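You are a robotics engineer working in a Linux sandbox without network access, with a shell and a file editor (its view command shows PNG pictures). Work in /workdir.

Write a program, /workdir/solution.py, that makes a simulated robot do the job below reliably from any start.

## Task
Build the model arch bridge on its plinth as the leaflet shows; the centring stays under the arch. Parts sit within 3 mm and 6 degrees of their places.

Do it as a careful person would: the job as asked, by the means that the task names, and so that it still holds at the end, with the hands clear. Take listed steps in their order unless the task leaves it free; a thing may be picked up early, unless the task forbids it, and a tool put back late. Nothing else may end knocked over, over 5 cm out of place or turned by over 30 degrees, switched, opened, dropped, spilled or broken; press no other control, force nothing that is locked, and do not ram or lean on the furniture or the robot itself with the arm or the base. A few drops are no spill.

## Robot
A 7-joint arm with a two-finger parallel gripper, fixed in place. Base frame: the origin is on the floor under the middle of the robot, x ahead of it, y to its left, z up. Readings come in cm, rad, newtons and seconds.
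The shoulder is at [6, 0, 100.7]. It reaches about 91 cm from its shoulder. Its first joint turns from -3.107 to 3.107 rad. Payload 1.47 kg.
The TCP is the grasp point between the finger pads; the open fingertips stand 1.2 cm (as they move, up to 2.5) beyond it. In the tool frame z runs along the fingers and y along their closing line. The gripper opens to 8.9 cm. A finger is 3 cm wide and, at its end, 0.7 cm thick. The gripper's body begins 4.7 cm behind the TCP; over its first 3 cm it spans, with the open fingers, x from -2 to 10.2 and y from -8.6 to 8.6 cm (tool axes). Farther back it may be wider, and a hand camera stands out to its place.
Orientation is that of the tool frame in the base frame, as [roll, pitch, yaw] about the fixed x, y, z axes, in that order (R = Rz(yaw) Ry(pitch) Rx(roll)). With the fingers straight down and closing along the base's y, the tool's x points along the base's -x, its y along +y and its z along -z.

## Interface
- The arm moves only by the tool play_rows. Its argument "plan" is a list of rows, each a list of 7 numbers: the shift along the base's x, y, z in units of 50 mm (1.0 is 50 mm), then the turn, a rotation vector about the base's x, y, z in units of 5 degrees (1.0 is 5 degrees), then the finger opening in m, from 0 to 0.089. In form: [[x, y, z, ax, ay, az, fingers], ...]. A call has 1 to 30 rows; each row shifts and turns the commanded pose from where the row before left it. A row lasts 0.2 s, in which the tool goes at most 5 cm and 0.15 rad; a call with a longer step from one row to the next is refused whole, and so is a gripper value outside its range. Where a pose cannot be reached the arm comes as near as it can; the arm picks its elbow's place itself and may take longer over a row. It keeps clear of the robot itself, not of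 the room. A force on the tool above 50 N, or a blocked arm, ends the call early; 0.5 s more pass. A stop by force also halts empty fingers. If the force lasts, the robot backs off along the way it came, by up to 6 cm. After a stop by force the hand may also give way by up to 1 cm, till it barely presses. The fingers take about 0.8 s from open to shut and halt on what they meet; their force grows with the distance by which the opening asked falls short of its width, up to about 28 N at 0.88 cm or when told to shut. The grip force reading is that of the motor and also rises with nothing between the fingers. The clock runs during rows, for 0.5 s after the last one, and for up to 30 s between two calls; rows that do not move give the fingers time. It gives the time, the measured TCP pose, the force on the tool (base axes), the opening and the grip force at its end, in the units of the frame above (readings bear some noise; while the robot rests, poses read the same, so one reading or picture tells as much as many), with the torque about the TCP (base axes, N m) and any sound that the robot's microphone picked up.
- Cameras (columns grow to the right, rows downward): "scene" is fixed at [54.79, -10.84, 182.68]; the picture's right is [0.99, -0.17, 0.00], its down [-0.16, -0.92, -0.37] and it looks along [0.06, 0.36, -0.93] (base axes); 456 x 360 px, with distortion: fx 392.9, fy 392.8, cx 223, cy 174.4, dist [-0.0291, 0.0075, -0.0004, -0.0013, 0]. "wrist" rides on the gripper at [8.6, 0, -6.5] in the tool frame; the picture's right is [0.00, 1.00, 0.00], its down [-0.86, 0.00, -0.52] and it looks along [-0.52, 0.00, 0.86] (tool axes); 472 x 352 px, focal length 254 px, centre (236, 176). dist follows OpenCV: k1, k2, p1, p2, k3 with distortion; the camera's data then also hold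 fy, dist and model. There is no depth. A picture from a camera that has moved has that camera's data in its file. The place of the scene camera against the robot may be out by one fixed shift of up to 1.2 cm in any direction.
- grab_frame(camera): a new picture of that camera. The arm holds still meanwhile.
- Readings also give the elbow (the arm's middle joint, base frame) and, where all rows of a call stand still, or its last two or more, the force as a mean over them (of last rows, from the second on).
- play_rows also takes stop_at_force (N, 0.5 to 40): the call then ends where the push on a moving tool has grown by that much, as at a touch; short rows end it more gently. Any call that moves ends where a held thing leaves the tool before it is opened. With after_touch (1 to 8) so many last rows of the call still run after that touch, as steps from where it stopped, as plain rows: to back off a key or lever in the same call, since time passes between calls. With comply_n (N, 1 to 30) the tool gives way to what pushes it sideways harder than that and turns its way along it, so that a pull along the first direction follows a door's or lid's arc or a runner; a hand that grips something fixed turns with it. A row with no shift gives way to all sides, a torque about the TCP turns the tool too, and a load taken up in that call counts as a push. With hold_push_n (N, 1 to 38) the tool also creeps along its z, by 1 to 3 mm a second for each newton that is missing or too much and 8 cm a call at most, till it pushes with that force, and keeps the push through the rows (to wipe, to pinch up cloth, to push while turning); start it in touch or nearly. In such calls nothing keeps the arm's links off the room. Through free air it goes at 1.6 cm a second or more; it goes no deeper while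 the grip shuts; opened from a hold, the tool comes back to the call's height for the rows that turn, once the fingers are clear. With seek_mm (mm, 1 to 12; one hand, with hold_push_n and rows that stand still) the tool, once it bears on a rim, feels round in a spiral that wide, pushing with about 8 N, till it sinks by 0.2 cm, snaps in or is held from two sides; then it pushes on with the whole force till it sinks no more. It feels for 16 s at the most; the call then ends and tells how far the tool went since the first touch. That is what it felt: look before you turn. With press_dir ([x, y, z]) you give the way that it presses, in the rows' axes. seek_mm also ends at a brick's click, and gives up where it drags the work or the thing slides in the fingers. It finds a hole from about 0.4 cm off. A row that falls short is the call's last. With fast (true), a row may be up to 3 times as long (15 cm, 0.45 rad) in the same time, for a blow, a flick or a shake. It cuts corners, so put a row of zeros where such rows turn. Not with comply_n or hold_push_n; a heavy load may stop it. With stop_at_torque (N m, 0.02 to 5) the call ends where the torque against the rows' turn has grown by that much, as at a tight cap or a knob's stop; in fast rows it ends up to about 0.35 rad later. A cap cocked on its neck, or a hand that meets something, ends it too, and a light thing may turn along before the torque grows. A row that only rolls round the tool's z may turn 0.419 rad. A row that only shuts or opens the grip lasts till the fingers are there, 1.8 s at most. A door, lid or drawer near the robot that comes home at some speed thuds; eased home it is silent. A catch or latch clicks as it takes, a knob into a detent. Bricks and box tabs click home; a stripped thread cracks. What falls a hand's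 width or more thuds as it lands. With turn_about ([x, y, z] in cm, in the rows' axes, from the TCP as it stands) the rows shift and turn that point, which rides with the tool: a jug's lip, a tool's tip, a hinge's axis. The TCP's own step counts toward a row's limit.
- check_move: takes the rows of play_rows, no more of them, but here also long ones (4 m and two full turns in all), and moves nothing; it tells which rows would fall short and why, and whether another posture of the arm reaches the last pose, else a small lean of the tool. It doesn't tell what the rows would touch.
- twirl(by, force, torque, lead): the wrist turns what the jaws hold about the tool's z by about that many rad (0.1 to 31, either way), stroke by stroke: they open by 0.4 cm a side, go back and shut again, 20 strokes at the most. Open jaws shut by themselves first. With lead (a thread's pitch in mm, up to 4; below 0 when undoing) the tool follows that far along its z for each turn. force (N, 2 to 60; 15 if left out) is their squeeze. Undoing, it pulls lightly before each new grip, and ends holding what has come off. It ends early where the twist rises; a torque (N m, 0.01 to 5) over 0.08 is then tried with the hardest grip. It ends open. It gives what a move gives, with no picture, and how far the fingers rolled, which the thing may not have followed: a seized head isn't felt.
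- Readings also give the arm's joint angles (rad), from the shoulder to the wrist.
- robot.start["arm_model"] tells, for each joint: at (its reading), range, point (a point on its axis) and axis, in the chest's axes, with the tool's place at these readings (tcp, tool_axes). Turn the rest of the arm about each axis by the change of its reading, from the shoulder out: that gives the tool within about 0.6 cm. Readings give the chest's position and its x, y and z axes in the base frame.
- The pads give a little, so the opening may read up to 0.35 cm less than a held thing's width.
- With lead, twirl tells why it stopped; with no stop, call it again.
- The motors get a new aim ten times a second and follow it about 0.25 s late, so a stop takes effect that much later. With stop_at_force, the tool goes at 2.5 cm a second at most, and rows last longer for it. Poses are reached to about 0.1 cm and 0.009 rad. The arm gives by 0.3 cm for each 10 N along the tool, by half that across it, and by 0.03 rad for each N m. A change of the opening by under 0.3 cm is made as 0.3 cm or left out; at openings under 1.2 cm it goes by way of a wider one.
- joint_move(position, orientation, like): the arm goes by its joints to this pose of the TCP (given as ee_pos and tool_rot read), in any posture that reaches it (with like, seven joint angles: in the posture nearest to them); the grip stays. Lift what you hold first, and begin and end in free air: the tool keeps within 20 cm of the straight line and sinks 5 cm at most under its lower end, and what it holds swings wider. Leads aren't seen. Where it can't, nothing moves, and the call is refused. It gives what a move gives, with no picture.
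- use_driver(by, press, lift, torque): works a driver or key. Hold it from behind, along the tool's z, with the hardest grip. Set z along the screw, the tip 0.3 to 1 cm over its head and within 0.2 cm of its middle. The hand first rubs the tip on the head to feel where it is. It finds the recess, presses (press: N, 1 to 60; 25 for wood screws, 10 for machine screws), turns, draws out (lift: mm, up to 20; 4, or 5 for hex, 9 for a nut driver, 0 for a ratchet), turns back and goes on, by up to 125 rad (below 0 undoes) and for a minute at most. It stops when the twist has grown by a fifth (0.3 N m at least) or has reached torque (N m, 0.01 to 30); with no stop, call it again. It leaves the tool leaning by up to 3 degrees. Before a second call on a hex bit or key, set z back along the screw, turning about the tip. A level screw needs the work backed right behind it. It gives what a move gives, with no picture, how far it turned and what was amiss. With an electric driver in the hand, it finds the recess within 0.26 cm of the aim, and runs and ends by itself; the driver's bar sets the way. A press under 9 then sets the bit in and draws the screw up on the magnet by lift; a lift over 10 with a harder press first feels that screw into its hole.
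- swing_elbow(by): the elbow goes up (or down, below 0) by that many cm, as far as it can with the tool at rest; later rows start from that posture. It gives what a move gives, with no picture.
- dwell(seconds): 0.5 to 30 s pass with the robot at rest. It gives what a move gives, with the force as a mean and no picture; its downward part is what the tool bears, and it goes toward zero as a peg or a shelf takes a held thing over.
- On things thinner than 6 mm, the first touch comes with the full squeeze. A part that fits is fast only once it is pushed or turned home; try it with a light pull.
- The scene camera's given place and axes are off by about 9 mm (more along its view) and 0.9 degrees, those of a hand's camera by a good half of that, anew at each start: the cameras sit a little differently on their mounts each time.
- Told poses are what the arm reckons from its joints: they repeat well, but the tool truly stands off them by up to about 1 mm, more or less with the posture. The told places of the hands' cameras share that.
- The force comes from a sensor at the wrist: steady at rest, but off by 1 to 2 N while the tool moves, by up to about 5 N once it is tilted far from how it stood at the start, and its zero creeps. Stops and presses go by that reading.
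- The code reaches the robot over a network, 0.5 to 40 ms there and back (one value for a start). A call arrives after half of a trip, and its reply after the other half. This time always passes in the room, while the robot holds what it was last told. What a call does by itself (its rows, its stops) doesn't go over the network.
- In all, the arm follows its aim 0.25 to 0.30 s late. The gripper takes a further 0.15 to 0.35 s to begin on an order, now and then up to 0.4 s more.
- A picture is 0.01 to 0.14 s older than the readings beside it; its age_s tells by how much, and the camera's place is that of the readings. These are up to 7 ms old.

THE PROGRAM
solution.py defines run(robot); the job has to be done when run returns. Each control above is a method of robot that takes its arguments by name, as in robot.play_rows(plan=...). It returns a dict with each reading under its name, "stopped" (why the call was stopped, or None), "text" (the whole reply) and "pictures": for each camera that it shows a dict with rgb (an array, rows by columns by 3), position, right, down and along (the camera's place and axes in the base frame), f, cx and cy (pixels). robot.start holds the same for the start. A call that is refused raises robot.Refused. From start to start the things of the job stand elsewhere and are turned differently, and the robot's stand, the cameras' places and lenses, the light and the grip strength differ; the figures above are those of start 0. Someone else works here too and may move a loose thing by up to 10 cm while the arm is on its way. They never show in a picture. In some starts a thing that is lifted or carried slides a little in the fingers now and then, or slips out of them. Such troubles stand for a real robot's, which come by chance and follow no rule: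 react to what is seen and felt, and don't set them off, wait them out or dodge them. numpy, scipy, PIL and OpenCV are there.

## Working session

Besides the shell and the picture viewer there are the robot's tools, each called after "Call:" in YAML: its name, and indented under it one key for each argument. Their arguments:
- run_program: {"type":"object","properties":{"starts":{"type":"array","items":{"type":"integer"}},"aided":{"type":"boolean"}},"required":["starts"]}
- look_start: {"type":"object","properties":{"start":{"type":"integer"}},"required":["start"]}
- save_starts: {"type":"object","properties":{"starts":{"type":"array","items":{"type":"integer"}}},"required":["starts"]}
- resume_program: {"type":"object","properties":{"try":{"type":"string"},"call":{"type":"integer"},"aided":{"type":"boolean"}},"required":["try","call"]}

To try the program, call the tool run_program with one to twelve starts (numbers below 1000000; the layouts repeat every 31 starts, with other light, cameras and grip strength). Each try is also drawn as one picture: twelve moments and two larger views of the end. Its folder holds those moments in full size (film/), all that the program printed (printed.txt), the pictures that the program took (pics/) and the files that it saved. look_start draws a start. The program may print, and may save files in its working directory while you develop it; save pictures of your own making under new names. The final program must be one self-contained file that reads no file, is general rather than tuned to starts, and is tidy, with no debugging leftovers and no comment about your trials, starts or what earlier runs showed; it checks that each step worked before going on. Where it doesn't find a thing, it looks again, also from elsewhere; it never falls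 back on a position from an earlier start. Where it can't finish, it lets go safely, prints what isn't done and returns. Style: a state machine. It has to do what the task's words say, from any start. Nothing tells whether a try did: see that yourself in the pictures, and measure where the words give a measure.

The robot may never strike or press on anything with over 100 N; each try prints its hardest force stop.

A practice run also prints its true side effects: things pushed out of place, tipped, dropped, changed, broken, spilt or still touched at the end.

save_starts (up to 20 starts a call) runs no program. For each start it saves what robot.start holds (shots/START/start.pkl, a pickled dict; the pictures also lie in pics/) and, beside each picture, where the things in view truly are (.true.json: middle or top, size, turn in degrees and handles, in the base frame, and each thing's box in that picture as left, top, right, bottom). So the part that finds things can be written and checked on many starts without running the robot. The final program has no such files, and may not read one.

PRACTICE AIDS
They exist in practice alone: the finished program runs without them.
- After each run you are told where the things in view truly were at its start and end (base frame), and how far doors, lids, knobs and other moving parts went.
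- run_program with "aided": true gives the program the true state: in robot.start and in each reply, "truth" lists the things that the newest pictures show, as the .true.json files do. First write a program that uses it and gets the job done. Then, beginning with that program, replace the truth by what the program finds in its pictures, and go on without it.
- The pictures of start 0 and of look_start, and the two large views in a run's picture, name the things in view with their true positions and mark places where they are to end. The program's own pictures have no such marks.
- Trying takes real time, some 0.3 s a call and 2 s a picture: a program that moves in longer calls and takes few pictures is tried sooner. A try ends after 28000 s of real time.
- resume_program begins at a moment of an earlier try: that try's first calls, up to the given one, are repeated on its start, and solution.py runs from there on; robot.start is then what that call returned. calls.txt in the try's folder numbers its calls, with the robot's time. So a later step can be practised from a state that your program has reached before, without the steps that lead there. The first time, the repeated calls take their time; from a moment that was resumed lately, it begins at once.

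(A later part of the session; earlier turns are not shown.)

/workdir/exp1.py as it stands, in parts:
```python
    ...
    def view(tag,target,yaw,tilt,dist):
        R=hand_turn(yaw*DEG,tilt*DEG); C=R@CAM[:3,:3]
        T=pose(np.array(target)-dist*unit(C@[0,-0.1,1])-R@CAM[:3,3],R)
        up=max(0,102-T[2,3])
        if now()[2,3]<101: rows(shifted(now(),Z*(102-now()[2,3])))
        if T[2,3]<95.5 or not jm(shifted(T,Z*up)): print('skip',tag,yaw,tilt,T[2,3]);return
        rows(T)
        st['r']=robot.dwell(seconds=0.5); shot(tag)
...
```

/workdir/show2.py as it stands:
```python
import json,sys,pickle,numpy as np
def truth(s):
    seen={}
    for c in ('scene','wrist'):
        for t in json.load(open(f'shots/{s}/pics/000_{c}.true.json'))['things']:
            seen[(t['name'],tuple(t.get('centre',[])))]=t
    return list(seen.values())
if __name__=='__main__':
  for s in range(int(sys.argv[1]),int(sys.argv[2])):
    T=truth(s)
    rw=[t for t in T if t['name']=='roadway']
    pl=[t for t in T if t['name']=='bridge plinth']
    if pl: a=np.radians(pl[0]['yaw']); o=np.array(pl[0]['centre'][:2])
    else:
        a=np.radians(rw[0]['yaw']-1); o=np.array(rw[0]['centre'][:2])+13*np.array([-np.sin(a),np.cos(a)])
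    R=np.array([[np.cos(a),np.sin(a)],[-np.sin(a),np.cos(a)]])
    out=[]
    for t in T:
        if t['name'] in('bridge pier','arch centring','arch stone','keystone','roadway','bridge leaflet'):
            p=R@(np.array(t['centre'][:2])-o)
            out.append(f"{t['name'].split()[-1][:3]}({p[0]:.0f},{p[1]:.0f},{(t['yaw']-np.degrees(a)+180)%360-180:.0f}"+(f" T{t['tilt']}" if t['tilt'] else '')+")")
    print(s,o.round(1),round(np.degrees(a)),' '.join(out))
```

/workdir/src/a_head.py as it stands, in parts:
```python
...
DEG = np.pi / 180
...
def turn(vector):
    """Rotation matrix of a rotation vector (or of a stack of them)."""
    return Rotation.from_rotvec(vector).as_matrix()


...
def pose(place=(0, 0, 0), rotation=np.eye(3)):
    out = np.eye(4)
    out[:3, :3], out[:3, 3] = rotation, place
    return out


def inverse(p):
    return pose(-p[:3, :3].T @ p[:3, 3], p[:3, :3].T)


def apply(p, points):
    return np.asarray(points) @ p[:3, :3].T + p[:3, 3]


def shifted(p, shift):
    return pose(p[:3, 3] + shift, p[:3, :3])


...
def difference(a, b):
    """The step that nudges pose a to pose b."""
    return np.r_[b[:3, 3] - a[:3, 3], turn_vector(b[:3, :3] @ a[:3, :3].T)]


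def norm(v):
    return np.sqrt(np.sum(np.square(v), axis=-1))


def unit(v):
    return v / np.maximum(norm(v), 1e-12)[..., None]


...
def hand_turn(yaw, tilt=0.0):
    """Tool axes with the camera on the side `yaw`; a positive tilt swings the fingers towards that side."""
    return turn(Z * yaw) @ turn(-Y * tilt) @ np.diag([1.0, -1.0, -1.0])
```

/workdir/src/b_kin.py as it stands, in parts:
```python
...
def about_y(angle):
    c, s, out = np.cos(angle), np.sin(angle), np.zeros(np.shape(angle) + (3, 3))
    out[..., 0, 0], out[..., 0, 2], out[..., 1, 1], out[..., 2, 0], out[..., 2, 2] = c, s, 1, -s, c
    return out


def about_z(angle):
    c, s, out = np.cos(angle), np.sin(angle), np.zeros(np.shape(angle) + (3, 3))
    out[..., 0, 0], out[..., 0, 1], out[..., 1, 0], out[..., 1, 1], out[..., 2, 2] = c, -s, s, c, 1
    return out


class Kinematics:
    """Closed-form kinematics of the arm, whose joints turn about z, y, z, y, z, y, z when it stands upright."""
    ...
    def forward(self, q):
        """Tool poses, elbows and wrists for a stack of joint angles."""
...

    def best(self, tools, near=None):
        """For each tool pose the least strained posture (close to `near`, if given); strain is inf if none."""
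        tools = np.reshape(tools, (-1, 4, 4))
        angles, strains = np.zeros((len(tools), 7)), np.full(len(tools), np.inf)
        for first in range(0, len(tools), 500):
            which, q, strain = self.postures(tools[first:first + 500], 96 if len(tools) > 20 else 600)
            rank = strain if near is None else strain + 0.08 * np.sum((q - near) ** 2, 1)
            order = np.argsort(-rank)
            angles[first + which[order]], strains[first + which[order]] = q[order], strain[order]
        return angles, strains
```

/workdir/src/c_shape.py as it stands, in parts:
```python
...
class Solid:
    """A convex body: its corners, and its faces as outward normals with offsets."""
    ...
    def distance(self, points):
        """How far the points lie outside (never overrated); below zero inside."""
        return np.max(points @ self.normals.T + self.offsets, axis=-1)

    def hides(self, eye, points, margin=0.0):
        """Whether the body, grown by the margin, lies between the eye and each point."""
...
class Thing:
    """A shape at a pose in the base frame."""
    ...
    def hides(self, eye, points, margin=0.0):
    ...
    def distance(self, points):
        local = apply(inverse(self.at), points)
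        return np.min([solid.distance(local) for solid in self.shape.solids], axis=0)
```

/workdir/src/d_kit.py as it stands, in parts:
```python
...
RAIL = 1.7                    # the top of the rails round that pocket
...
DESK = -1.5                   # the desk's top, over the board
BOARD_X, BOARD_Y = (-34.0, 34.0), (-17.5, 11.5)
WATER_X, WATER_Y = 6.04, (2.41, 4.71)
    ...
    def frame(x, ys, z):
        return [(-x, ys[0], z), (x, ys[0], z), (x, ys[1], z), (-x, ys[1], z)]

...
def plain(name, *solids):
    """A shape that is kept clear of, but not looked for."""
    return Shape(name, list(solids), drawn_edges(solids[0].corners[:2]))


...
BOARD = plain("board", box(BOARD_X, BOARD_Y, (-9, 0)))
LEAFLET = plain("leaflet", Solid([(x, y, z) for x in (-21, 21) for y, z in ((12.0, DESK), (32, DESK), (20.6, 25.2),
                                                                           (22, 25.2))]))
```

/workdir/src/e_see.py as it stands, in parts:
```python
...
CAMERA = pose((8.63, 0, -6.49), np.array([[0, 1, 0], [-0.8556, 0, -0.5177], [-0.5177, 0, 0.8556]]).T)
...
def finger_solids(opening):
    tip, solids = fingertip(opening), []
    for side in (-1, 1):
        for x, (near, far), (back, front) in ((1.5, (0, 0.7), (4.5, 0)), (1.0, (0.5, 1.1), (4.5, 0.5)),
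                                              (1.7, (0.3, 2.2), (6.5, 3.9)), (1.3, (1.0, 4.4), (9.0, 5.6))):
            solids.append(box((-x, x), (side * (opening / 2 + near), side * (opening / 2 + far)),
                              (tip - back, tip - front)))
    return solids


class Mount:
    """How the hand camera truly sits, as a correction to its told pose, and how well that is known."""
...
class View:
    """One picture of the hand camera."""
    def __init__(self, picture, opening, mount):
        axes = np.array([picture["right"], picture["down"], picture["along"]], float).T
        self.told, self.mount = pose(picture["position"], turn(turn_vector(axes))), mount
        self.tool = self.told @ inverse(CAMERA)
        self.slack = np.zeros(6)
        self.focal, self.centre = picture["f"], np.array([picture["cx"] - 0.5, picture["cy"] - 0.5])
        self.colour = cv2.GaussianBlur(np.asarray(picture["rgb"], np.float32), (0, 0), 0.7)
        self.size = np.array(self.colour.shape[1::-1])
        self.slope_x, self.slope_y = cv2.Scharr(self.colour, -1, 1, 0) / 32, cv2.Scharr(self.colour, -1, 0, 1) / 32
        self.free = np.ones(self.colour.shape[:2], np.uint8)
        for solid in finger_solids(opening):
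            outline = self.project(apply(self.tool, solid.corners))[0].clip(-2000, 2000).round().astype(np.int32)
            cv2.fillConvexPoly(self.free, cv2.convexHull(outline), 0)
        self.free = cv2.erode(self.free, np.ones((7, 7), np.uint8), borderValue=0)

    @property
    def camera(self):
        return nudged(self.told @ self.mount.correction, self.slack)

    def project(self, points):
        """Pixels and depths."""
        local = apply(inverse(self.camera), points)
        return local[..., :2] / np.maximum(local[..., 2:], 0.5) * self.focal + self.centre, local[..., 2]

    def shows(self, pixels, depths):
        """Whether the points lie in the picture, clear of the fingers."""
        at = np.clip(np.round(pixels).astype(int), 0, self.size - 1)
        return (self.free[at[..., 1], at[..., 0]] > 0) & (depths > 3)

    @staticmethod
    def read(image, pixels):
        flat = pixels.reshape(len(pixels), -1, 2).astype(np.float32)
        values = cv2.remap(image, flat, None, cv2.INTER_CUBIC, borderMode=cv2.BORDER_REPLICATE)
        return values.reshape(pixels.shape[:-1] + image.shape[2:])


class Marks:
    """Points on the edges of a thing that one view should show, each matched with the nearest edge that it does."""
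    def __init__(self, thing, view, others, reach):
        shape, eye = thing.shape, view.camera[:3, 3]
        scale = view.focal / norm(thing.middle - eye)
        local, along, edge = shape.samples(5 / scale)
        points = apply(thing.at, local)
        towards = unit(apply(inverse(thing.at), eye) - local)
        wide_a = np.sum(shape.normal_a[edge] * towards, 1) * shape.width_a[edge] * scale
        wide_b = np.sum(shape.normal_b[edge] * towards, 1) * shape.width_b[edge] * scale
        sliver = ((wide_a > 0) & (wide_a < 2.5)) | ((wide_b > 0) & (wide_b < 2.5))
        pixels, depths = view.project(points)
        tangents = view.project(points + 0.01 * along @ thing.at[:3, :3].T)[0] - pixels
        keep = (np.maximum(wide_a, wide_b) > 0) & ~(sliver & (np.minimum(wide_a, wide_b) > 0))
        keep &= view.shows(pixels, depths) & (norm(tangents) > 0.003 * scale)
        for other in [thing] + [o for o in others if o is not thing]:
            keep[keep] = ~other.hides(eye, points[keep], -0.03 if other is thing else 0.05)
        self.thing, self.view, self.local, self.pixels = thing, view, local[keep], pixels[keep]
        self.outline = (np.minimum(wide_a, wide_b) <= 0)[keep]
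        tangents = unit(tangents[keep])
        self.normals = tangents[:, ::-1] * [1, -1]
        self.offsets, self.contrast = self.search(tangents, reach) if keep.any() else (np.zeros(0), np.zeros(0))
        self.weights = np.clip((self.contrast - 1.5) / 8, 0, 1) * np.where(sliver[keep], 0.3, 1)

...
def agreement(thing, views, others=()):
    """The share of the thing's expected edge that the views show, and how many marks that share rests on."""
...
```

```bash
cd /workdir && cp runs/007_start1/shots.pkl data/steps.pkl && cat > lib.py <<'E'
import glob,pickle,time,sys,json
for _f in sorted(glob.glob('/workdir/src/[a-y]_*.py')): exec(compile(open(_f).read(),_f,'exec'))
np.set_printoptions(precision=2,suppress=True,linewidth=170)
def P(x,y,z,yaw): return pose((x,y,z),turn(Z*yaw*DEG))
def desc(p): return f"{p[:3,3].round(2)} {Rotation.from_matrix(p[:3,:3]).as_euler('xyz',degrees=True).round(1)}"
def draw(view,things,k=2,others=()):
    im=cv2.resize(view.colour.clip(0,255).astype('uint8')[:,:,::-1],None,fx=k,fy=k,interpolation=cv2.INTER_CUBIC)
    for t in things:
        m=Marks(t,view,list(things)+list(others),2.0)
        for p,o,c in zip(m.pixels,m.offsets,m.contrast):
            cv2.circle(im,tuple(((p+.5)*k-.5).round().astype(int)),1,(255,0,0) if c>2.5 and abs(o)<1 else (0,0,255),-1)
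    return np.ascontiguousarray(im[::-1,::-1])
E
cat > t_steps.py <<'E'
from lib import *
m=Mount()
S=pickle.load(open('data/geo1.pkl','rb'))[:27]
V=[View(s['pic'],s['g'],m) for s in S]
pl=Thing(PLINTH,P(61,-.5,81.5,-90))
t=time.time();sd=fit([pl],V[:8],reaches=(10,7,5,3,2,1.5,1.5),slack=ARM_NOISE,calibrate=True);print(time.time()-t,desc(pl.at),difference(np.eye(4),m.correction)*[1,1,1,100,100,100],sd[:2])
print([round(agreement(pl,[v])[0],2) for v in V[:8]])
th=[pl,Thing(ROADWAY,P(48.2,-.4,81.6,-89)),Thing(KEYSTONE,P(57.7,-21.1,81.6,-74)),Thing(PIER,P(68.6,-26.7,81.7,-70))]
fit(th,V,slack=ARM_NOISE)
S=pickle.load(open('data/steps.pkl','rb'))
K=[10,10,10,1000,1000,1000];ref=None
for s in S:
    v=View(s['pic'],s['g'],m)
    fit(th,[v],reaches=(3,2,1.5,1.5),spread=(1e-5,1e-6),slack=ARM_NOISE*20)
    seen=v.camera@inverse(m.correction)@inverse(CAMERA)
    print('%-6s'%s['tag'],'read',(difference(s['cmd'],s['tool'])*K).round(1),'cam',(difference(s['cmd'],v.tool)*K).round(1),'seen',(difference(s['cmd'],seen)*K).round(1))
E
python3 t_steps.py
```

```text
0.18160414695739746 [61.23 -0.37 81.65] [  0.4   0.2 -89.8] [ 0.37  0.05  0.21 -0.39 -0.99  0.74] [[0.02 0.02 0.07 0.   0.   0.  ]
 [0.06 0.05 0.07 0.   0.   0.  ]]
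[np.float64(0.96), np.float64(0.96), np.float64(0.86), np.float64(0.83), np.float64(0.86), np.float64(0.87), np.float64(0.95), np.float64(0.88)]
jm     read [-0.2  0.4  0.5  2.  -1.6  2.2] cam [ 0.2  0.4  0.5  1.5 -3.8  1.5] seen [ 0.3  0.2  0.8  4.4 -2.5  1.2]
again  read [-0.2  0.4  0.5  2.  -1.6  2.2] cam [ 0.2  0.4  0.5  1.5 -3.8  1.5] seen [ 0.3  0.2  0.9  4.5 -3.   1.3]
dwell  read [-0.1  0.4  0.5  2.  -1.6  2.2] cam [ 0.2  0.4  0.5  1.5 -3.7  1.6] seen [ 0.3  0.2  0.9  4.4 -3.   1.3]
x      read [-0.4  0.4  0.5  2.  -1.6  2.2] cam [-0.1  0.4  0.5  1.5 -3.8  1.6] seen [-0.   0.2  0.9  4.4 -2.9  1.3]
x      read [0.5 0.4 0.3 2.  0.6 2.2] cam [ 0.3  0.4  0.3  1.5 -3.4  1.8] seen [ 0.6  0.2  0.7  5.  -2.4  1. ]
x      read [ 0.2  0.4  0.6  2.  -1.6  2.2] cam [-0.1  0.4  0.5  1.5 -3.9  1.9] seen [ 0.3  0.2  1.   4.7 -3.5  1.2]
x      read [-0.1  0.4  0.5  2.  -1.6  2.2] cam [-0.4  0.4  0.5  1.5 -3.9  1.8] seen [ 0.   0.1  1.   5.2 -3.7  1. ]
x      read [-0.4  0.4  0.5  2.  -1.6  2.2] cam [-0.7  0.4  0.5  1.5 -3.8  1.8] seen [-0.3  0.1  0.9  4.7 -3.3  1.1]
x      read [-0.1  0.1  0.3  2.  -1.6  2.2] cam [ 0.3  0.2  0.3  1.4 -3.4  1.8] seen [ 0.5  0.   0.8  5.2 -2.7  1.2]
rz     read [-0.1  0.1  0.4  2.  -1.6  0.2] cam [ 0.2  0.2  0.4  1.4 -3.6 -0.1] seen [ 0.5  0.1  0.9  4.7 -3.2 -0.4]
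rz     read [-0.1  0.1  0.4  2.  -1.6 -1.8] cam [ 0.2  0.2  0.4  1.4 -3.5 -2.2] seen [ 0.4  0.1  0.9  4.7 -3.2 -2.5]
rz     read [-0.1  0.1  0.4  2.  -1.6 -3.8] cam [ 0.2  0.2  0.4  1.4 -3.5 -4.2] seen [ 0.4  0.1  0.9  4.8 -3.4 -4.5]
rz     read [-0.1  0.2  0.4  2.  -1.6  2.2] cam [ 0.3  0.3  0.2  1.2 -3.6  2.8] seen [ 0.5  0.2  0.9  4.9 -3.1  2.1]
rz     read [-0.1  0.2  0.4  2.  -1.6  0.2] cam [ 0.2  0.3  0.3  1.2 -3.6  0.5] seen [ 0.4  0.1  0.9  5.1 -3.6 -0.2]
rz     read [-0.1  0.1  0.4  2.  -1.6 -1.8] cam [ 0.2  0.3  0.3  1.2 -3.6 -1.5] seen [ 0.4  0.1  1.   5.1 -3.6 -2.2]
ry     read [-0.1  0.2  0.4  2.  -3.6 -1.8] cam [ 0.2  0.3  0.3  1.3 -5.6 -1.5] seen [ 0.4  0.2  0.9  4.7 -5.3 -2. ]
ry     read [-0.1  0.1  0.4  2.  -5.6 -1.8] cam [ 0.2  0.3  0.3  1.2 -7.6 -1.6] seen [ 0.4  0.1  0.9  5.  -7.6 -2.1]
ry     read [-0.   0.2  0.5  1.9  0.6 -1.8] cam [ 0.2  0.3  0.6  1.6 -1.3 -1.4] seen [ 0.5  0.   1.1  5.9 -1.1 -2.3]
ry     read [-0.1  0.2  0.4  1.9 -1.4 -1.8] cam [ 0.2  0.3  0.4  1.5 -3.1 -1.4] seen [ 0.6  0.2  0.8  5.  -2.2 -1.6]
ry     read [-0.1  0.2  0.4  1.9 -3.4 -1.8] cam [ 0.2  0.3  0.5  1.5 -5.1 -1.4] seen [ 0.5  0.1  0.8  5.1 -4.4 -1.6]
ry     read [-0.1  0.2  0.4  1.9 -5.4 -1.8] cam [ 0.2  0.3  0.5  1.5 -7.2 -1.5] seen [ 0.5  0.1  0.9  5.2 -6.5 -1.8]
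z      read [-0.6  0.   0.7  1.9 -3.4 -1.8] cam [-0.2  0.2  0.8  1.9 -4.8 -0.4] seen [ 0.1  0.2  0.9  5.4 -5.8 -1.8]
z      read [-0.  -0.5  0.3  1.9 -1.4 -1.8] cam [-0.2 -0.7  0.3  1.8 -3.1 -1.3] seen [ 0.2 -0.6  0.1  5.1 -1.7 -1. ]
z      read [-0.1 -0.5  0.4  1.9 -1.4 -1.8] cam [ 0.  -0.5  0.5  1.8 -4.3 -1.4] seen [ 0.7 -0.3  0.   3.9 -0.6 -0.7]
z      read [ 0.1 -0.6 -0.1  1.9 -1.4 -1.8] cam [ 0.3 -0.5 -0.6  2.  -3.7 -1.7] seen [ 1.2 -0.3  0.1  2.7  0.3 -0.2]
y      read [-0.6 -0.3  0.4  1.9 -1.4 -1.8] cam [-0.3 -0.4  0.5  1.5 -4.1 -1.5] seen [ 0.3 -0.8  0.8  5.2 -2.4 -3.7]
y      read [ 0.1  0.8  0.4  1.9 -1.4  0.2] cam [ 0.2  0.4  0.2  2.7 -4.  -0.5] seen [ 1.2  1.1  0.8  5.1 -1.   1.1]
y      read [-0.1 -0.6  0.2  1.9 -1.4 -1.8] cam [ 0.  -0.4  0.2  1.8 -4.3 -1.5] seen [ 0.8 -0.4  0.5  3.6 -0.9 -1. ]
y      read [-0.1 -0.   0.2  1.9 -1.4 -1.8] cam [ 0.   0.2  0.2  1.7 -4.2 -1.3] seen [ 0.9  0.2  0.5  4.1 -0.9 -1.5]
y      read [ 0.1 -0.6  0.3  1.9 -1.4 -1.8] cam [ 0.1 -0.5  0.2  1.8 -3.9 -1.4] seen [ 0.9 -0.3  0.3  2.6  0.1 -0.6]
y      read [ 0.1  0.1  0.3  1.9 -1.4 -1.8] cam [ 0.1  0.1  0.2  1.7 -3.9 -1.2] seen [ 0.8  0.3  0.3  2.6 -0.1 -0.4]
big    read [-0.5 -0.2  0.1  0.2 -1.4 -0.8] cam [-0.2 -0.2  0.1  0.3 -3.9 -0.1] seen [ 0.3 -0.2  1.4  2.1 -4.6  0.5]
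big    read [-0.3  0.4  0.4 -0.1 -3.4 -0.8] cam [-0.1  0.3  0.3  0.4 -5.3 -1.4] seen [ 0.5 -0.1 -0.2  3.2  0.1 -1.1]
dwell  read [-0.4  0.3  0.2 -0.1 -3.4  0.2] cam [-0.3  0.2  0.1  0.3 -5.1  0.7] seen [ 0.6  0.3  0.3  2.2 -1.7  0.8]
```

```bash
cd /workdir
python3 - <<'E'
s=open('src/e_see.py').read()
s=s.replace('''(1.3, (1.0, 4.4), (9.0, 5.6))):''','''(1.1, (0.5, 4.4), (9.5, 5.6))):''')
s=s.replace('''        self.free = np.ones(self.colour.shape[:2], np.uint8)
        for solid in finger_solids(opening):
            outline = self.project(apply(self.tool, solid.corners))[0].clip(-2000, 2000).round().astype(np.int32)
            cv2.fillConvexPoly(self.free, cv2.convexHull(outline), 0)
        self.free = cv2.erode(self.free, np.ones((7, 7), np.uint8), borderValue=0)
''','''        self.fingers = Thing(plain("fingers", *finger_solids(opening)), self.tool)
''')
s=s.replace('''    def shows(self, pixels, depths):
        """Whether the points lie in the picture, clear of the fingers."""
        at = np.clip(np.round(pixels).astype(int), 0, self.size - 1)
        return (self.free[at[..., 1], at[..., 0]] > 0) & (depths > 3)
''','''    def shows(self, points, others=()):
        """Whether the points lie in the picture, hidden neither by the fingers nor by the other things."""
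        pixels, depths = self.project(points)
        eye = self.camera[:3, 3]
        shown = (depths > 3) & np.all((pixels > 4) & (pixels < self.size - 5), axis=-1)
        for other, margin in [(self.fingers, 0.15)] + [(other, 0.05) for other in others]:
            shown[shown] = ~other.hides(eye, points[shown], margin)
        return shown
''')
s=s.replace('''        pixels, depths = view.project(points)
        tangents =''','''        pixels = view.project(points)[0]
        tangents =''')
s=s.replace('''        keep &= view.shows(pixels, depths) & (norm(tangents) > 0.003 * scale)
        for other in [thing] + [o for o in others if o is not thing]:
            keep[keep] = ~other.hides(eye, points[keep], -0.03 if other is thing else 0.05)
''','''        keep &= (norm(tangents) > 0.003 * scale) & ~thing.hides(eye, points, -0.03)
        keep[keep] = view.shows(points[keep], [other for other in others if other is not thing])
''')
open('src/e_see.py','w').write(s)
s=open('src/d_kit.py').read()
s=s.replace('''LEAFLET = plain(''','''DESK_TOP = plain("desk", box((-150, 150), (-22, 90), (-9, DESK)))
DESK_THINGS = plain("things on the desk", box((-150, -49), (-22, 90), (DESK, 5)), box((51, 150), (-22, 90), (DESK, 3)),
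                    box((-150, 150), (30, 90), (DESK, 8)), box((-150, 150), (38, 90), (DESK, 22)))
LEAFLET = plain(''')
open('src/d_kit.py','w').write(s)
E
cat > src/g_room.py <<'E'

# ---------------------------------------------------------------- keeping clear

OPEN = 8.9
BODY = [Solid([(x * a, y * b, z) for a, b, z in ((2.3, 5.0, -4.6), (3.7, 4.9, -15)) for x in (-1, 1) for y in (-1, 1)]),
        Solid([(x, y, z) for x, z in ((9.5, -6.3), (7.2, -7.5), (8.4, -9.8), (10.8, -8.6)) for y in (-1.3, 1.3)]),
        Solid([(x, y, z) for x, z in ((7.6, -8.3), (3.2, -11.0), (3.6, -12.3), (8.3, -9.4)) for y in (-0.6, 0.6)]),
        box((-5.7, -3.0), (-2, 2), (-11.7, -8.0)),
        box((-3.7, 3.7), (-5.0, 5.0), (-18, -15))]


def hand_solids(opening, held=None):
    """The hand's solids in the tool frame, each with the gap to keep; `held` is a Thing posed in that frame."""
    fingers = finger_solids(opening)
    solids = [(s, 0.0 if i % 4 < 2 else 0.2) for i, s in enumerate(fingers)] + [(s, 0.3) for s in BODY]
    if held is not None:
        solids += [(Solid(apply(held.at, s.corners)), 0.0) for s in held.shape.solids]
    return solids


def clearance(tools, solids, obstacles, enough=3.0):
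    """For each tool pose, the least room between the tool's solids and the obstacles, up to `enough`."""
    tools = np.reshape(tools, (-1, 4, 4))
    room = np.full(len(tools), enough)
    middles, radii = np.array([s.middle for s, _ in solids]), np.array([s.radius + gap for s, gap in solids])
    for thing in obstacles:
        local = inverse(thing.at) @ tools
        axes, places = local[:, :3, :3], local[:, :3, 3]
        centres = middles @ axes.transpose(0, 2, 1) + places[:, None]
        for fixed in thing.shape.solids:
            near = fixed.distance(centres) - radii < room[:, None]
            for k in np.flatnonzero(near.any(0)):
                (solid, gap), rows = solids[k], np.flatnonzero(near[:, k] & (room > -0.5))
                ours = solid.corners @ axes[rows].transpose(0, 2, 1) + places[rows, None]
                theirs = (fixed.corners - places[rows, None]) @ axes[rows]
                apart = np.maximum(((ours @ fixed.normals.T).min(1) + fixed.offsets).max(1),
                                   ((theirs @ solid.normals.T).min(1) + solid.offsets).max(1))
                room[rows] = np.minimum(room[rows], apart - gap)
    return room


def arm_clearance(kinematics, postures, obstacles):
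    """For each posture, the least room between the obstacles and the links from the elbow to the flange."""
    tools, elbows, wrists = kinematics.forward(postures)
    axis = [tools[:, :3, 3] - back * tools[:, :3, 2] for back in (20, 25)]
    centres = np.stack([elbows + part * (wrists - elbows) for part in (0, 0.3, 0.55, 0.8, 1)] + axis, 1)
    radii = np.array([7.5, 7.5, 7.5, 7.5, 7.0, 4.6, 5.0])
    return np.min([(thing.distance(centres) - radii).min(1) for thing in obstacles], axis=0, initial=99.0)

E
cat > src/h_arm.py <<'E'

# ---------------------------------------------------------------- moving the arm

class Trouble(Exception):
    """A step has not worked."""


class Arm:
    """The robot's controls, with the commanded pose kept in `aim`."""

    def __init__(self, robot):
        self.robot, self.kinematics, self.mount = robot, Kinematics(robot.start), Mount()
        self.reading, self.opening = robot.start, OPEN
        self.aim = self.measured
        self.held = None

    @property
    def measured(self):
        return pose(self.reading["ee_pos"], Rotation.from_euler("xyz", self.reading["tool_rot"]).as_matrix())

    @property
    def joints(self):
        return np.array(self.reading["joint angles"], float)

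    @property
    def width(self):
        return self.reading["grip_width"]

    @property
    def force(self):
        return np.array(self.reading["ft_force"], float)

    def note(self, reply, aim):
        """Takes in a reply; true if the move has come to its aim."""
        self.reading = reply
        miss = difference(self.measured, aim)
        arrived = not reply["stopped"] and norm(miss[:3]) < 0.35 and norm(miss[3:]) < 0.03
        self.aim = aim if arrived else self.measured
        return arrived

    def slide(self, goal, speed=8.0, touch=None):
        """Goes straight to the pose at that many cm a second, or till the push has grown by `touch` N."""
        step = difference(self.aim, goal)
        count = int(min(max(norm(step[:3]) / (0.2 * speed), norm(step[3:]) / 0.1), 29)) + 1
        row = [float(v) for v in np.r_[step[:3] / 5, step[3:] / (5 * DEG)] / count] + [self.opening / 100]
        guard = {} if touch is None else {"stop_at_force": touch}
        return self.note(self.robot.play_rows(plan=[row] * count, **guard), goal)

    def set_fingers(self, *openings):
        """Goes through the openings, the last of which is kept."""
        self.opening = float(min(openings[-1], OPEN))
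        plan = [[0.0] * 6 + [float(min(opening, OPEN)) / 100] for opening in openings]
        self.note(self.robot.play_rows(plan=plan + plan[-1:]), self.aim)

    def rest(self):
        self.note(self.robot.dwell(seconds=0.5), self.aim)

    def picture(self):
        self.rest()
        return View(self.robot.grab_frame(camera="wrist")["pictures"]["wrist"], self.width, self.mount)

    def path_room(self, first, last, obstacles, wanted):
        """How much more room than wanted the path by the joints has; less is asked for near its ends."""
        part = np.linspace(0, 1, int(np.abs(last - first).max() / 0.025) + 4)
        postures = first + part[:, None] * (last - first)
        tools = self.kinematics.forward(postures)[0]
        places = tools[:, :3, 3]
        line = unit(places[-1] - places[0])
        nearest = places[0] + np.clip((places - places[0]) @ line, 0, norm(places[-1] - places[0]))[:, None] * line
        if norm(places - nearest).max() > 16 or places[:, 2].min() < places[[0, -1], 2].min() - 3.5:
            return -9.0
        room = np.minimum(clearance(tools, hand_solids(self.width, self.held), obstacles),
                          arm_clearance(self.kinematics, postures, obstacles))
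        gone = np.r_[0, np.cumsum(norm(np.diff(places, axis=0)) + 10 * norm(np.diff(tools[:, :3, 0], axis=0)))]
        asked = np.minimum(room[0] - 0.1 + 0.1 * gone, room[-1] - 0.1 + 0.1 * (gone[-1] - gone))
        return np.min(room - np.minimum(asked, wanted))

    def routes(self, goal, posture):
        """Ways to the goal as lists of (pose, posture), the low and short ones first."""
        here, joints = self.aim, self.joints
        yield [(goal, posture)]
        low = min(here[2, 3], goal[2, 3])
        for inwards in (0.0, 0.15, 0.3):
            for height in low + np.array([3, 6, 9, 12, 16, 20, 26, 32]):
                ends = []
                for end, near in ((here, joints), (goal, posture)):
                    rise = max(height - end[2, 3], 0)
                    shift = Z * rise + inwards * (self.kinematics.shoulder - end[:3, 3]) * [1, 1, 0]
                    angles, strain = self.kinematics.best(shifted(end, shift), near, 2.0)
                    ends.append([(shifted(end, shift), angles[0])] if norm(shift) > 1 and strain[0] < np.inf else [])
                for vias in (ends[0], ends[1], ends[0] + ends[1] if all(ends) else []):
                    if vias:
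                        yield vias + [(goal, posture)]

    def travel(self, goal, obstacles, posture=None):
        """Goes by the joints to the pose, round the obstacles."""
        if posture is None:
            postures, strain = self.kinematics.best(goal, self.joints)
            if strain[0] == np.inf:
                raise Trouble("a pose is out of reach")
            posture = postures[0]
        for route in self.routes(goal, posture):
            stops = [self.joints] + [angles for _, angles in route]
            if all(self.path_room(a, b, obstacles, 1.5) >= 0 for a, b in zip(stops, stops[1:])):
                break
        else:
            raise Trouble("no free way for the arm")
        for stop, angles in route:
            try:
                reply = self.robot.joint_move(
                    position=[float(v) for v in stop[:3, 3]], like=[float(v) for v in angles],
                    orientation=[float(v) for v in Rotation.from_matrix(stop[:3, :3]).as_euler("xyz")])
            except self.robot.Refused as refusal:
                raise Trouble(f"the arm refused a move ({refusal})")
            if not self.note(reply, stop) and reply["stopped"]:
                raise Trouble(f"the arm was stopped ({reply['stopped']})")

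    def look(self, target, distance, yaw, tilt, obstacles):
        """A picture of the target from the free viewpoint that comes nearest to the wish."""
        wishes = np.array([(a, b, c, d) for a in np.arange(-180, 180, 20) * DEG for b in np.arange(-45, 46, 15) * DEG
                           for c in (-0.35, 0, 0.35) for d in (1, 1.2, 1.5) if -35 * DEG < tilt + b < 65 * DEG])
        axes = about_z(yaw + wishes[:, 0]) @ about_y(-tilt - wishes[:, 1]) @ hand_turn(0)
        rays = np.einsum("nij,nj->ni", axes @ CAMERA[:3, :3], unit(np.outer(wishes[:, 2], X) - 0.1 * Y + Z))
        eyes = target - distance * wishes[:, 3:] * rays
        tools = np.tile(np.eye(4), (len(wishes), 1, 1))
        tools[:, :3, :3], tools[:, :3, 3] = axes, eyes - axes @ CAMERA[:3, 3]
        postures, strain = self.kinematics.best(tools, self.joints)
        wish = hand_turn(yaw, tilt) @ CAMERA[:3, :3] @ unit(Z - 0.1 * Y)
        cost = (3 * norm(rays - wish) + 0.4 * np.abs(wishes[:, 0]) + np.abs(wishes[:, 2]) + 2 * wishes[:, 3]
                + 0.5 * strain + 0.05 * np.abs(postures - self.joints).max(1))
        cost[clearance(tools, hand_solids(self.width, self.held), obstacles) < 2.5] = np.inf
        cost[arm_clearance(self.kinematics, postures, obstacles) < 2.5] = np.inf
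        for thing in obstacles:
            if thing.distance(target) > 1:
                cost += 2 * thing.hides(target, eyes)
        for k in np.argsort(cost)[:6]:
            if cost[k] < np.inf:
                try:
                    self.travel(tools[k], obstacles)
                    return self.picture()
                except Trouble:
                    continue
        raise Trouble("no viewpoint can be reached")

E
python3 - <<'E'
s=open('/workdir/src/b_kin.py').read()
s=s.replace("def best(self, tools, near=None):","def best(self, tools, near=None, pull=0.08):").replace("strain + 0.08 * np.sum","strain + pull * np.sum")
open('/workdir/src/b_kin.py','w').write(s)
E
cat > src/f_find.py <<'E'

# ---------------------------------------------------------------- finding the board

def board_template():
    """Points in the site frame, with the weight that green and that blue has at each."""
    rows = []
    for x in np.arange(-37.5, 38, 3):
        for y in np.arange(-20.5, 15, 2.9):
            on_board = BOARD_X[0] < x < BOARD_X[1] and BOARD_Y[0] < y < BOARD_Y[1]
            if abs(x) < 15 and abs(y) < 4.5:
                rows.append((x, y, RAIL, -1.5, 0))
            elif not (abs(x) < 17 and -16 < y < 6):
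                rows.append((x, y, 0, 1 if on_board else -1, 0))
    for x in np.arange(-8.25, 9, 1.5):
        for y in (-5.8, -4.2, -3.0, -1.5, 1.5, 3.0, 4.2, 5.8):
            water = abs(x) < WATER_X and WATER_Y[0] < abs(y) < WATER_Y[1]
            rows.append((x, y, RAIL, 0, 3 if water else -1.5))
    return np.array(rows)


def guess_site(pictures, shoulder):
    """Where the green board with the blue river on its plinth fits the pictures best, and how well (0 to 1)."""
    template, random = board_template(), np.random.default_rng(0)
    cameras, seeds = [], []
    for picture in pictures:
        lens = np.array([[picture["f"], 0, picture["cx"]], [0, picture["f"], picture["cy"]], [0, 0, 1]])
        image = cv2.undistort(np.asarray(picture["rgb"]), lens, np.array(picture.get("dist", np.zeros(5)), float))
        red, green, blue = np.log(cv2.GaussianBlur(image.astype(np.float32), (0, 0), 1) + 12).transpose(2, 0, 1)
        is_blue = np.clip((blue - red - 0.15) / 0.1, 0, 1) * np.clip((blue - green + 0.1) / 0.1, 0, 1)
        is_green = np.clip((green - red - 0.03) / 0.1, 0, 1) * np.clip((green - blue) / 0.05, 0, 1) * (1 - is_blue)
        maps = cv2.GaussianBlur(np.dstack([is_green, is_blue]), (0, 0), 1.5)
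        maps[[0, -1]] = maps[:, [0, -1]] = 0
        matrix = lens @ np.array([picture["right"], picture["down"], picture["along"]])
        cameras.append((maps, matrix, np.asarray(picture["position"])))
        chance = (is_green + 10 * is_blue + 1e-6).ravel().astype(float)
        rows, columns = np.divmod(random.choice(len(chance), 6000, p=chance / chance.sum()), image.shape[1])
        rays = np.c_[columns, rows, np.ones(len(rows))] @ np.linalg.inv(matrix).T
        drop = shoulder[2] + random.uniform(-40, 0, len(rays)) - picture["position"][2]
        places = picture["position"] + rays * (drop / np.minimum(rays[:, 2], -1e-3))[:, None]
        away = np.arctan2(places[:, 1] - shoulder[1], places[:, 0] - shoulder[0])
        seeds.append(np.c_[places, away - np.pi / 2 + random.uniform(-1.2, 1.2, len(rays))])
    guesses = np.vstack(seeds)
    guesses = guesses[norm(guesses[:, :3] - shoulder) < 110]
    if not len(guesses):
        return np.eye(4), 0.0
    for spread in 4 * 0.75 ** np.arange(14):
        points = template[:, :3] @ about_z(guesses[:, 3]).transpose(0, 2, 1) + guesses[:, None, :3]
        scores = np.zeros(len(guesses))
        for maps, matrix, eye in cameras:
            pixels = (points - eye) @ matrix.T
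            at = np.clip(pixels[..., :2] / np.maximum(pixels[..., 2:], 1), 0, np.array(maps.shape[1::-1]) - 1)
            scores += np.sum(maps[at[..., 1].astype(int), at[..., 0].astype(int)] * template[:, 3:], axis=(1, 2))
        best = guesses[np.argsort(-scores)[:60]]
        parents = np.repeat(best, 30, 0)
        noise = random.normal(size=(len(parents), 5)) * spread
        guesses = np.vstack([best, parents + noise[:, :4] * [0.6, 0.6, 0.3, 0.025]
                             + noise[:, 4:] * np.c_[unit(parents[:, :3] - cameras[-1][2]), np.zeros(len(parents))]])
    full = np.maximum(template[:, 3:], 0).sum() * len(cameras)
    return pose(best[0, :3], about_z(best[0, 3])), scores.max() / full

E
cat > t_board.py <<'E'
from lib import *
from show2 import truth
def true_site(s):
    T=truth(s%31 if s>39 else s);rw=[t for t in T if t['name']=='roadway'][0]
    a=np.radians(rw['yaw']-1); o=np.array(rw['centre'][:2])+13*np.array([-np.sin(a),np.cos(a)])
    return P(o[0],o[1],81.5,rw['yaw']-1)
if __name__=='__main__':
  for s in range(40):
    r=pickle.load(open(f'shots/{s}/start.pkl','rb'));t=time.time()
    g,sc=guess_site([r['pictures']['scene']],np.array([6,0,100.7]))
    print(s,(difference(true_site(s),g)*[1,1,1,0,0,57])[[0,1,2,5]].round(1),round(sc,2),round(time.time()-t,1),end=' | ' if s%2==0 else '\n')
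E
python3 t_board.py
```

```text
0 [ 1.9  0.6 -2.6 -0.1] 0.69 1.5 | 1 [-2.8  1.5  0.2 -1.6] 0.45 1.1
2 [ 1.4  1.2  3.7 -0.4] 0.76 0.9 | 3 [-0.7  1.6 -0.9  1.2] 0.73 0.9
4 [-1.9  1.   2.1 -0. ] 0.33 0.9 | 5 [ 0.3 -0.7 -0.8  0.3] 0.68 0.9
6 [-0.1  0.1 -0.  -1.4] 0.77 0.9 | 7 [ 0.6 -0.   1.4 -1.1] 0.71 0.9
8 [ 1.1 -1.3 -1.7  0.2] 0.71 0.8 | 9 [-0.5 -2.3 -1.  -1.4] 0.72 0.9
10 [ 2.  -2.5 -0.4  0.3] 0.57 1.0 | 11 [-0.8 -0.6  1.5  0.2] 0.7 1.1
12 [-0.4 -0.4  1.  -2.4] 0.77 1.3 | 13 [-0.8 -1.1 -3.6 -0.3] 0.7 0.9
14 [-4.6 -0.   3.5 -0.3] 0.34 1.0 | 15 [ 1.1 -1.1 -2.3  0.1] 0.68 1.3
16 [0.1 1.4 1.1 1.2] 0.7 1.0 | 17 [-2.8 -0.6  0.4 -1.6] 0.75 0.8
18 [-0.8 -0.1 -2.2  0.3] 0.64 0.9 | 19 [-2.3 -2.   5.8  2. ] 0.43 0.8
20 [ 0.3 -0.9  2.  -1. ] 0.49 0.9 | 21 [-0.6  0.9 -0.1  0.4] 0.68 1.0
22 [-0.9 -1.  -1.7  0.9] 0.72 0.9 | 23 [ 1.1 -2.   0.9  1.3] 0.71 0.9
24 [-1.9  0.5  0.6  0.6] 0.69 0.9 | 25 [ 2.4  2.  -1.3 -1.7] 0.7 0.9
26 [ 0.7  0.2 -0.  -0.3] 0.73 0.9 | 27 [-0.2  1.6 -2.8 -0.4] 0.68 1.0
28 [-0.8 -2.3  3.6  0. ] 0.77 1.0 | 29 [-0.4  0.5  0.5 -0.7] 0.68 0.9
30 [-1.1 -0.6 -0.8  0. ] 0.71 1.0 | 31 [ 0.6  1.3 -0.9 -0.5] 0.82 0.9
32 [-0.6  0.3  1.  -0.2] 0.77 0.9 | 33 [-1.1 -2.6 -0.3  0.9] 0.36 1.0
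34 [ 0.7  1.8  0.2 -0.9] 0.71 1.0 | 35 [ 3.9  1.3 -4.1  3.7] 0.52 1.0
36 [0.1 0.7 0.9 3.1] 0.64 0.9 | 37 [ 1.3  0.3 -1.7 -1.5] 0.67 1.2
38 [-1.2  2.  -2.  -0.5] 0.72 1.3 | 39 [-1.   0.4 -0.6  0.5] 0.69 1.1
```

```bash
cd /workdir; ls -la . src data runs; wc -l src/*.py
```

```text
.:
total 104
drwxr-xr-x  9 agent agent 4096 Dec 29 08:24 .
drwxr-xr-x 22 root  root  4096 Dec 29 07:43 ..
drwxr-xr-x  2 agent agent 4096 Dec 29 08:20 data
-rw-r--r--  1 agent agent 2631 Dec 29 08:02 exp1.py
-rw-r--r--  1 agent agent 2531 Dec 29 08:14 exp2.py
-rw-r--r--  1 agent agent 1353 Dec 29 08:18 exp3.py
-rw-r--r--  1 agent agent 1089 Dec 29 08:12 fing.py
-rw-r--r--  1 agent agent 7424 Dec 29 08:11 geo.py
-rw-r--r--  1 agent agent  809 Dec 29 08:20 lib.py
-rw-r--r--  1 agent agent  619 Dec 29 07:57 mont.py
drwxr-xr-x  2 agent agent 4096 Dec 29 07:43 pics
drwxr-xr-x  7 agent agent 4096 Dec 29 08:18 runs
drwxr-xr-x 42 agent agent 4096 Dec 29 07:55 shots
-rw-r--r--  1 agent agent  440 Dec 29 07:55 show.py
-rw-r--r--  1 agent agent 1107 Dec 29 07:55 show2.py
-rw-r--r--  1 agent agent 8387 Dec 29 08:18 solution.py
drwxr-xr-x  2 agent agent 4096 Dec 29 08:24 src
drwxr-xr-x  3 agent agent 4096 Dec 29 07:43 start0
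-rw-r--r--  1 agent agent  599 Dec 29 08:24 t_board.py
-rw-r--r--  1 agent agent  592 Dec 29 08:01 t_kin.py
-rw-r--r--  1 agent agent  961 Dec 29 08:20 t_steps.py
drwxr-xr-x  2 agent agent 4096 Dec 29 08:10 v

data:
total 40472
drwxr-xr-x 2 agent agent     4096 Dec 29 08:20 .
drwxr-xr-x 9 agent agent     4096 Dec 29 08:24 ..
-rw-r--r-- 1 agent agent  4505962 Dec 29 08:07 geo0.pkl
-rw-r--r-- 1 agent agent 17963361 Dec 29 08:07 geo1.pkl
-rw-r--r-- 1 agent agent     8308 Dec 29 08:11 geofit.pkl
-rw-r--r-- 1 agent agent  1972961 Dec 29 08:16 hand.pkl
-rw-r--r-- 1 agent agent 16972741 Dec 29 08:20 steps.pkl

runs:
total 28
drwxr-xr-x 7 agent agent 4096 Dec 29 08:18 .
drwxr-xr-x 9 agent agent 4096 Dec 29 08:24 ..
drwxr-xr-x 3 agent agent 4096 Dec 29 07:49 002_start1
drwxr-xr-x 4 agent agent 4096 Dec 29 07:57 004_start1
drwxr-xr-x 4 agent agent 4096 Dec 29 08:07 005_start1
drwxr-xr-x 4 agent agent 4096 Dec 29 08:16 006_start0
drwxr-xr-x 4 agent agent 4096 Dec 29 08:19 007_start1

src:
total 64
drwxr-xr-x 2 agent agent 4096 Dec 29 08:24 .
drwxr-xr-x 9 agent agent 4096 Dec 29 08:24 ..
-rw-r--r-- 1 agent agent 1778 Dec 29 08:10 a_head.py
-rw-r--r-- 1 agent agent 5267 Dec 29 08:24 b_kin.py
-rw-r--r-- 1 agent agent 4908 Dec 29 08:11 c_shape.py
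-rw-r--r-- 1 agent agent 4312 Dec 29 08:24 d_kit.py
-rw-r--r-- 1 agent agent 9658 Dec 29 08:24 e_see.py
-rw-r--r-- 1 agent agent 3718 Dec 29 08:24 f_find.py
-rw-r--r-- 1 agent agent 2769 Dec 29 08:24 g_room.py
-rw-r--r-- 1 agent agent 7332 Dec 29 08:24 h_arm.py
   69 src/a_head.py
   94 src/b_kin.py
  114 src/c_shape.py
   89 src/d_kit.py
  174 src/e_see.py
   60 src/f_find.py
   49 src/g_room.py
  144 src/h_arm.py
  793 total
```

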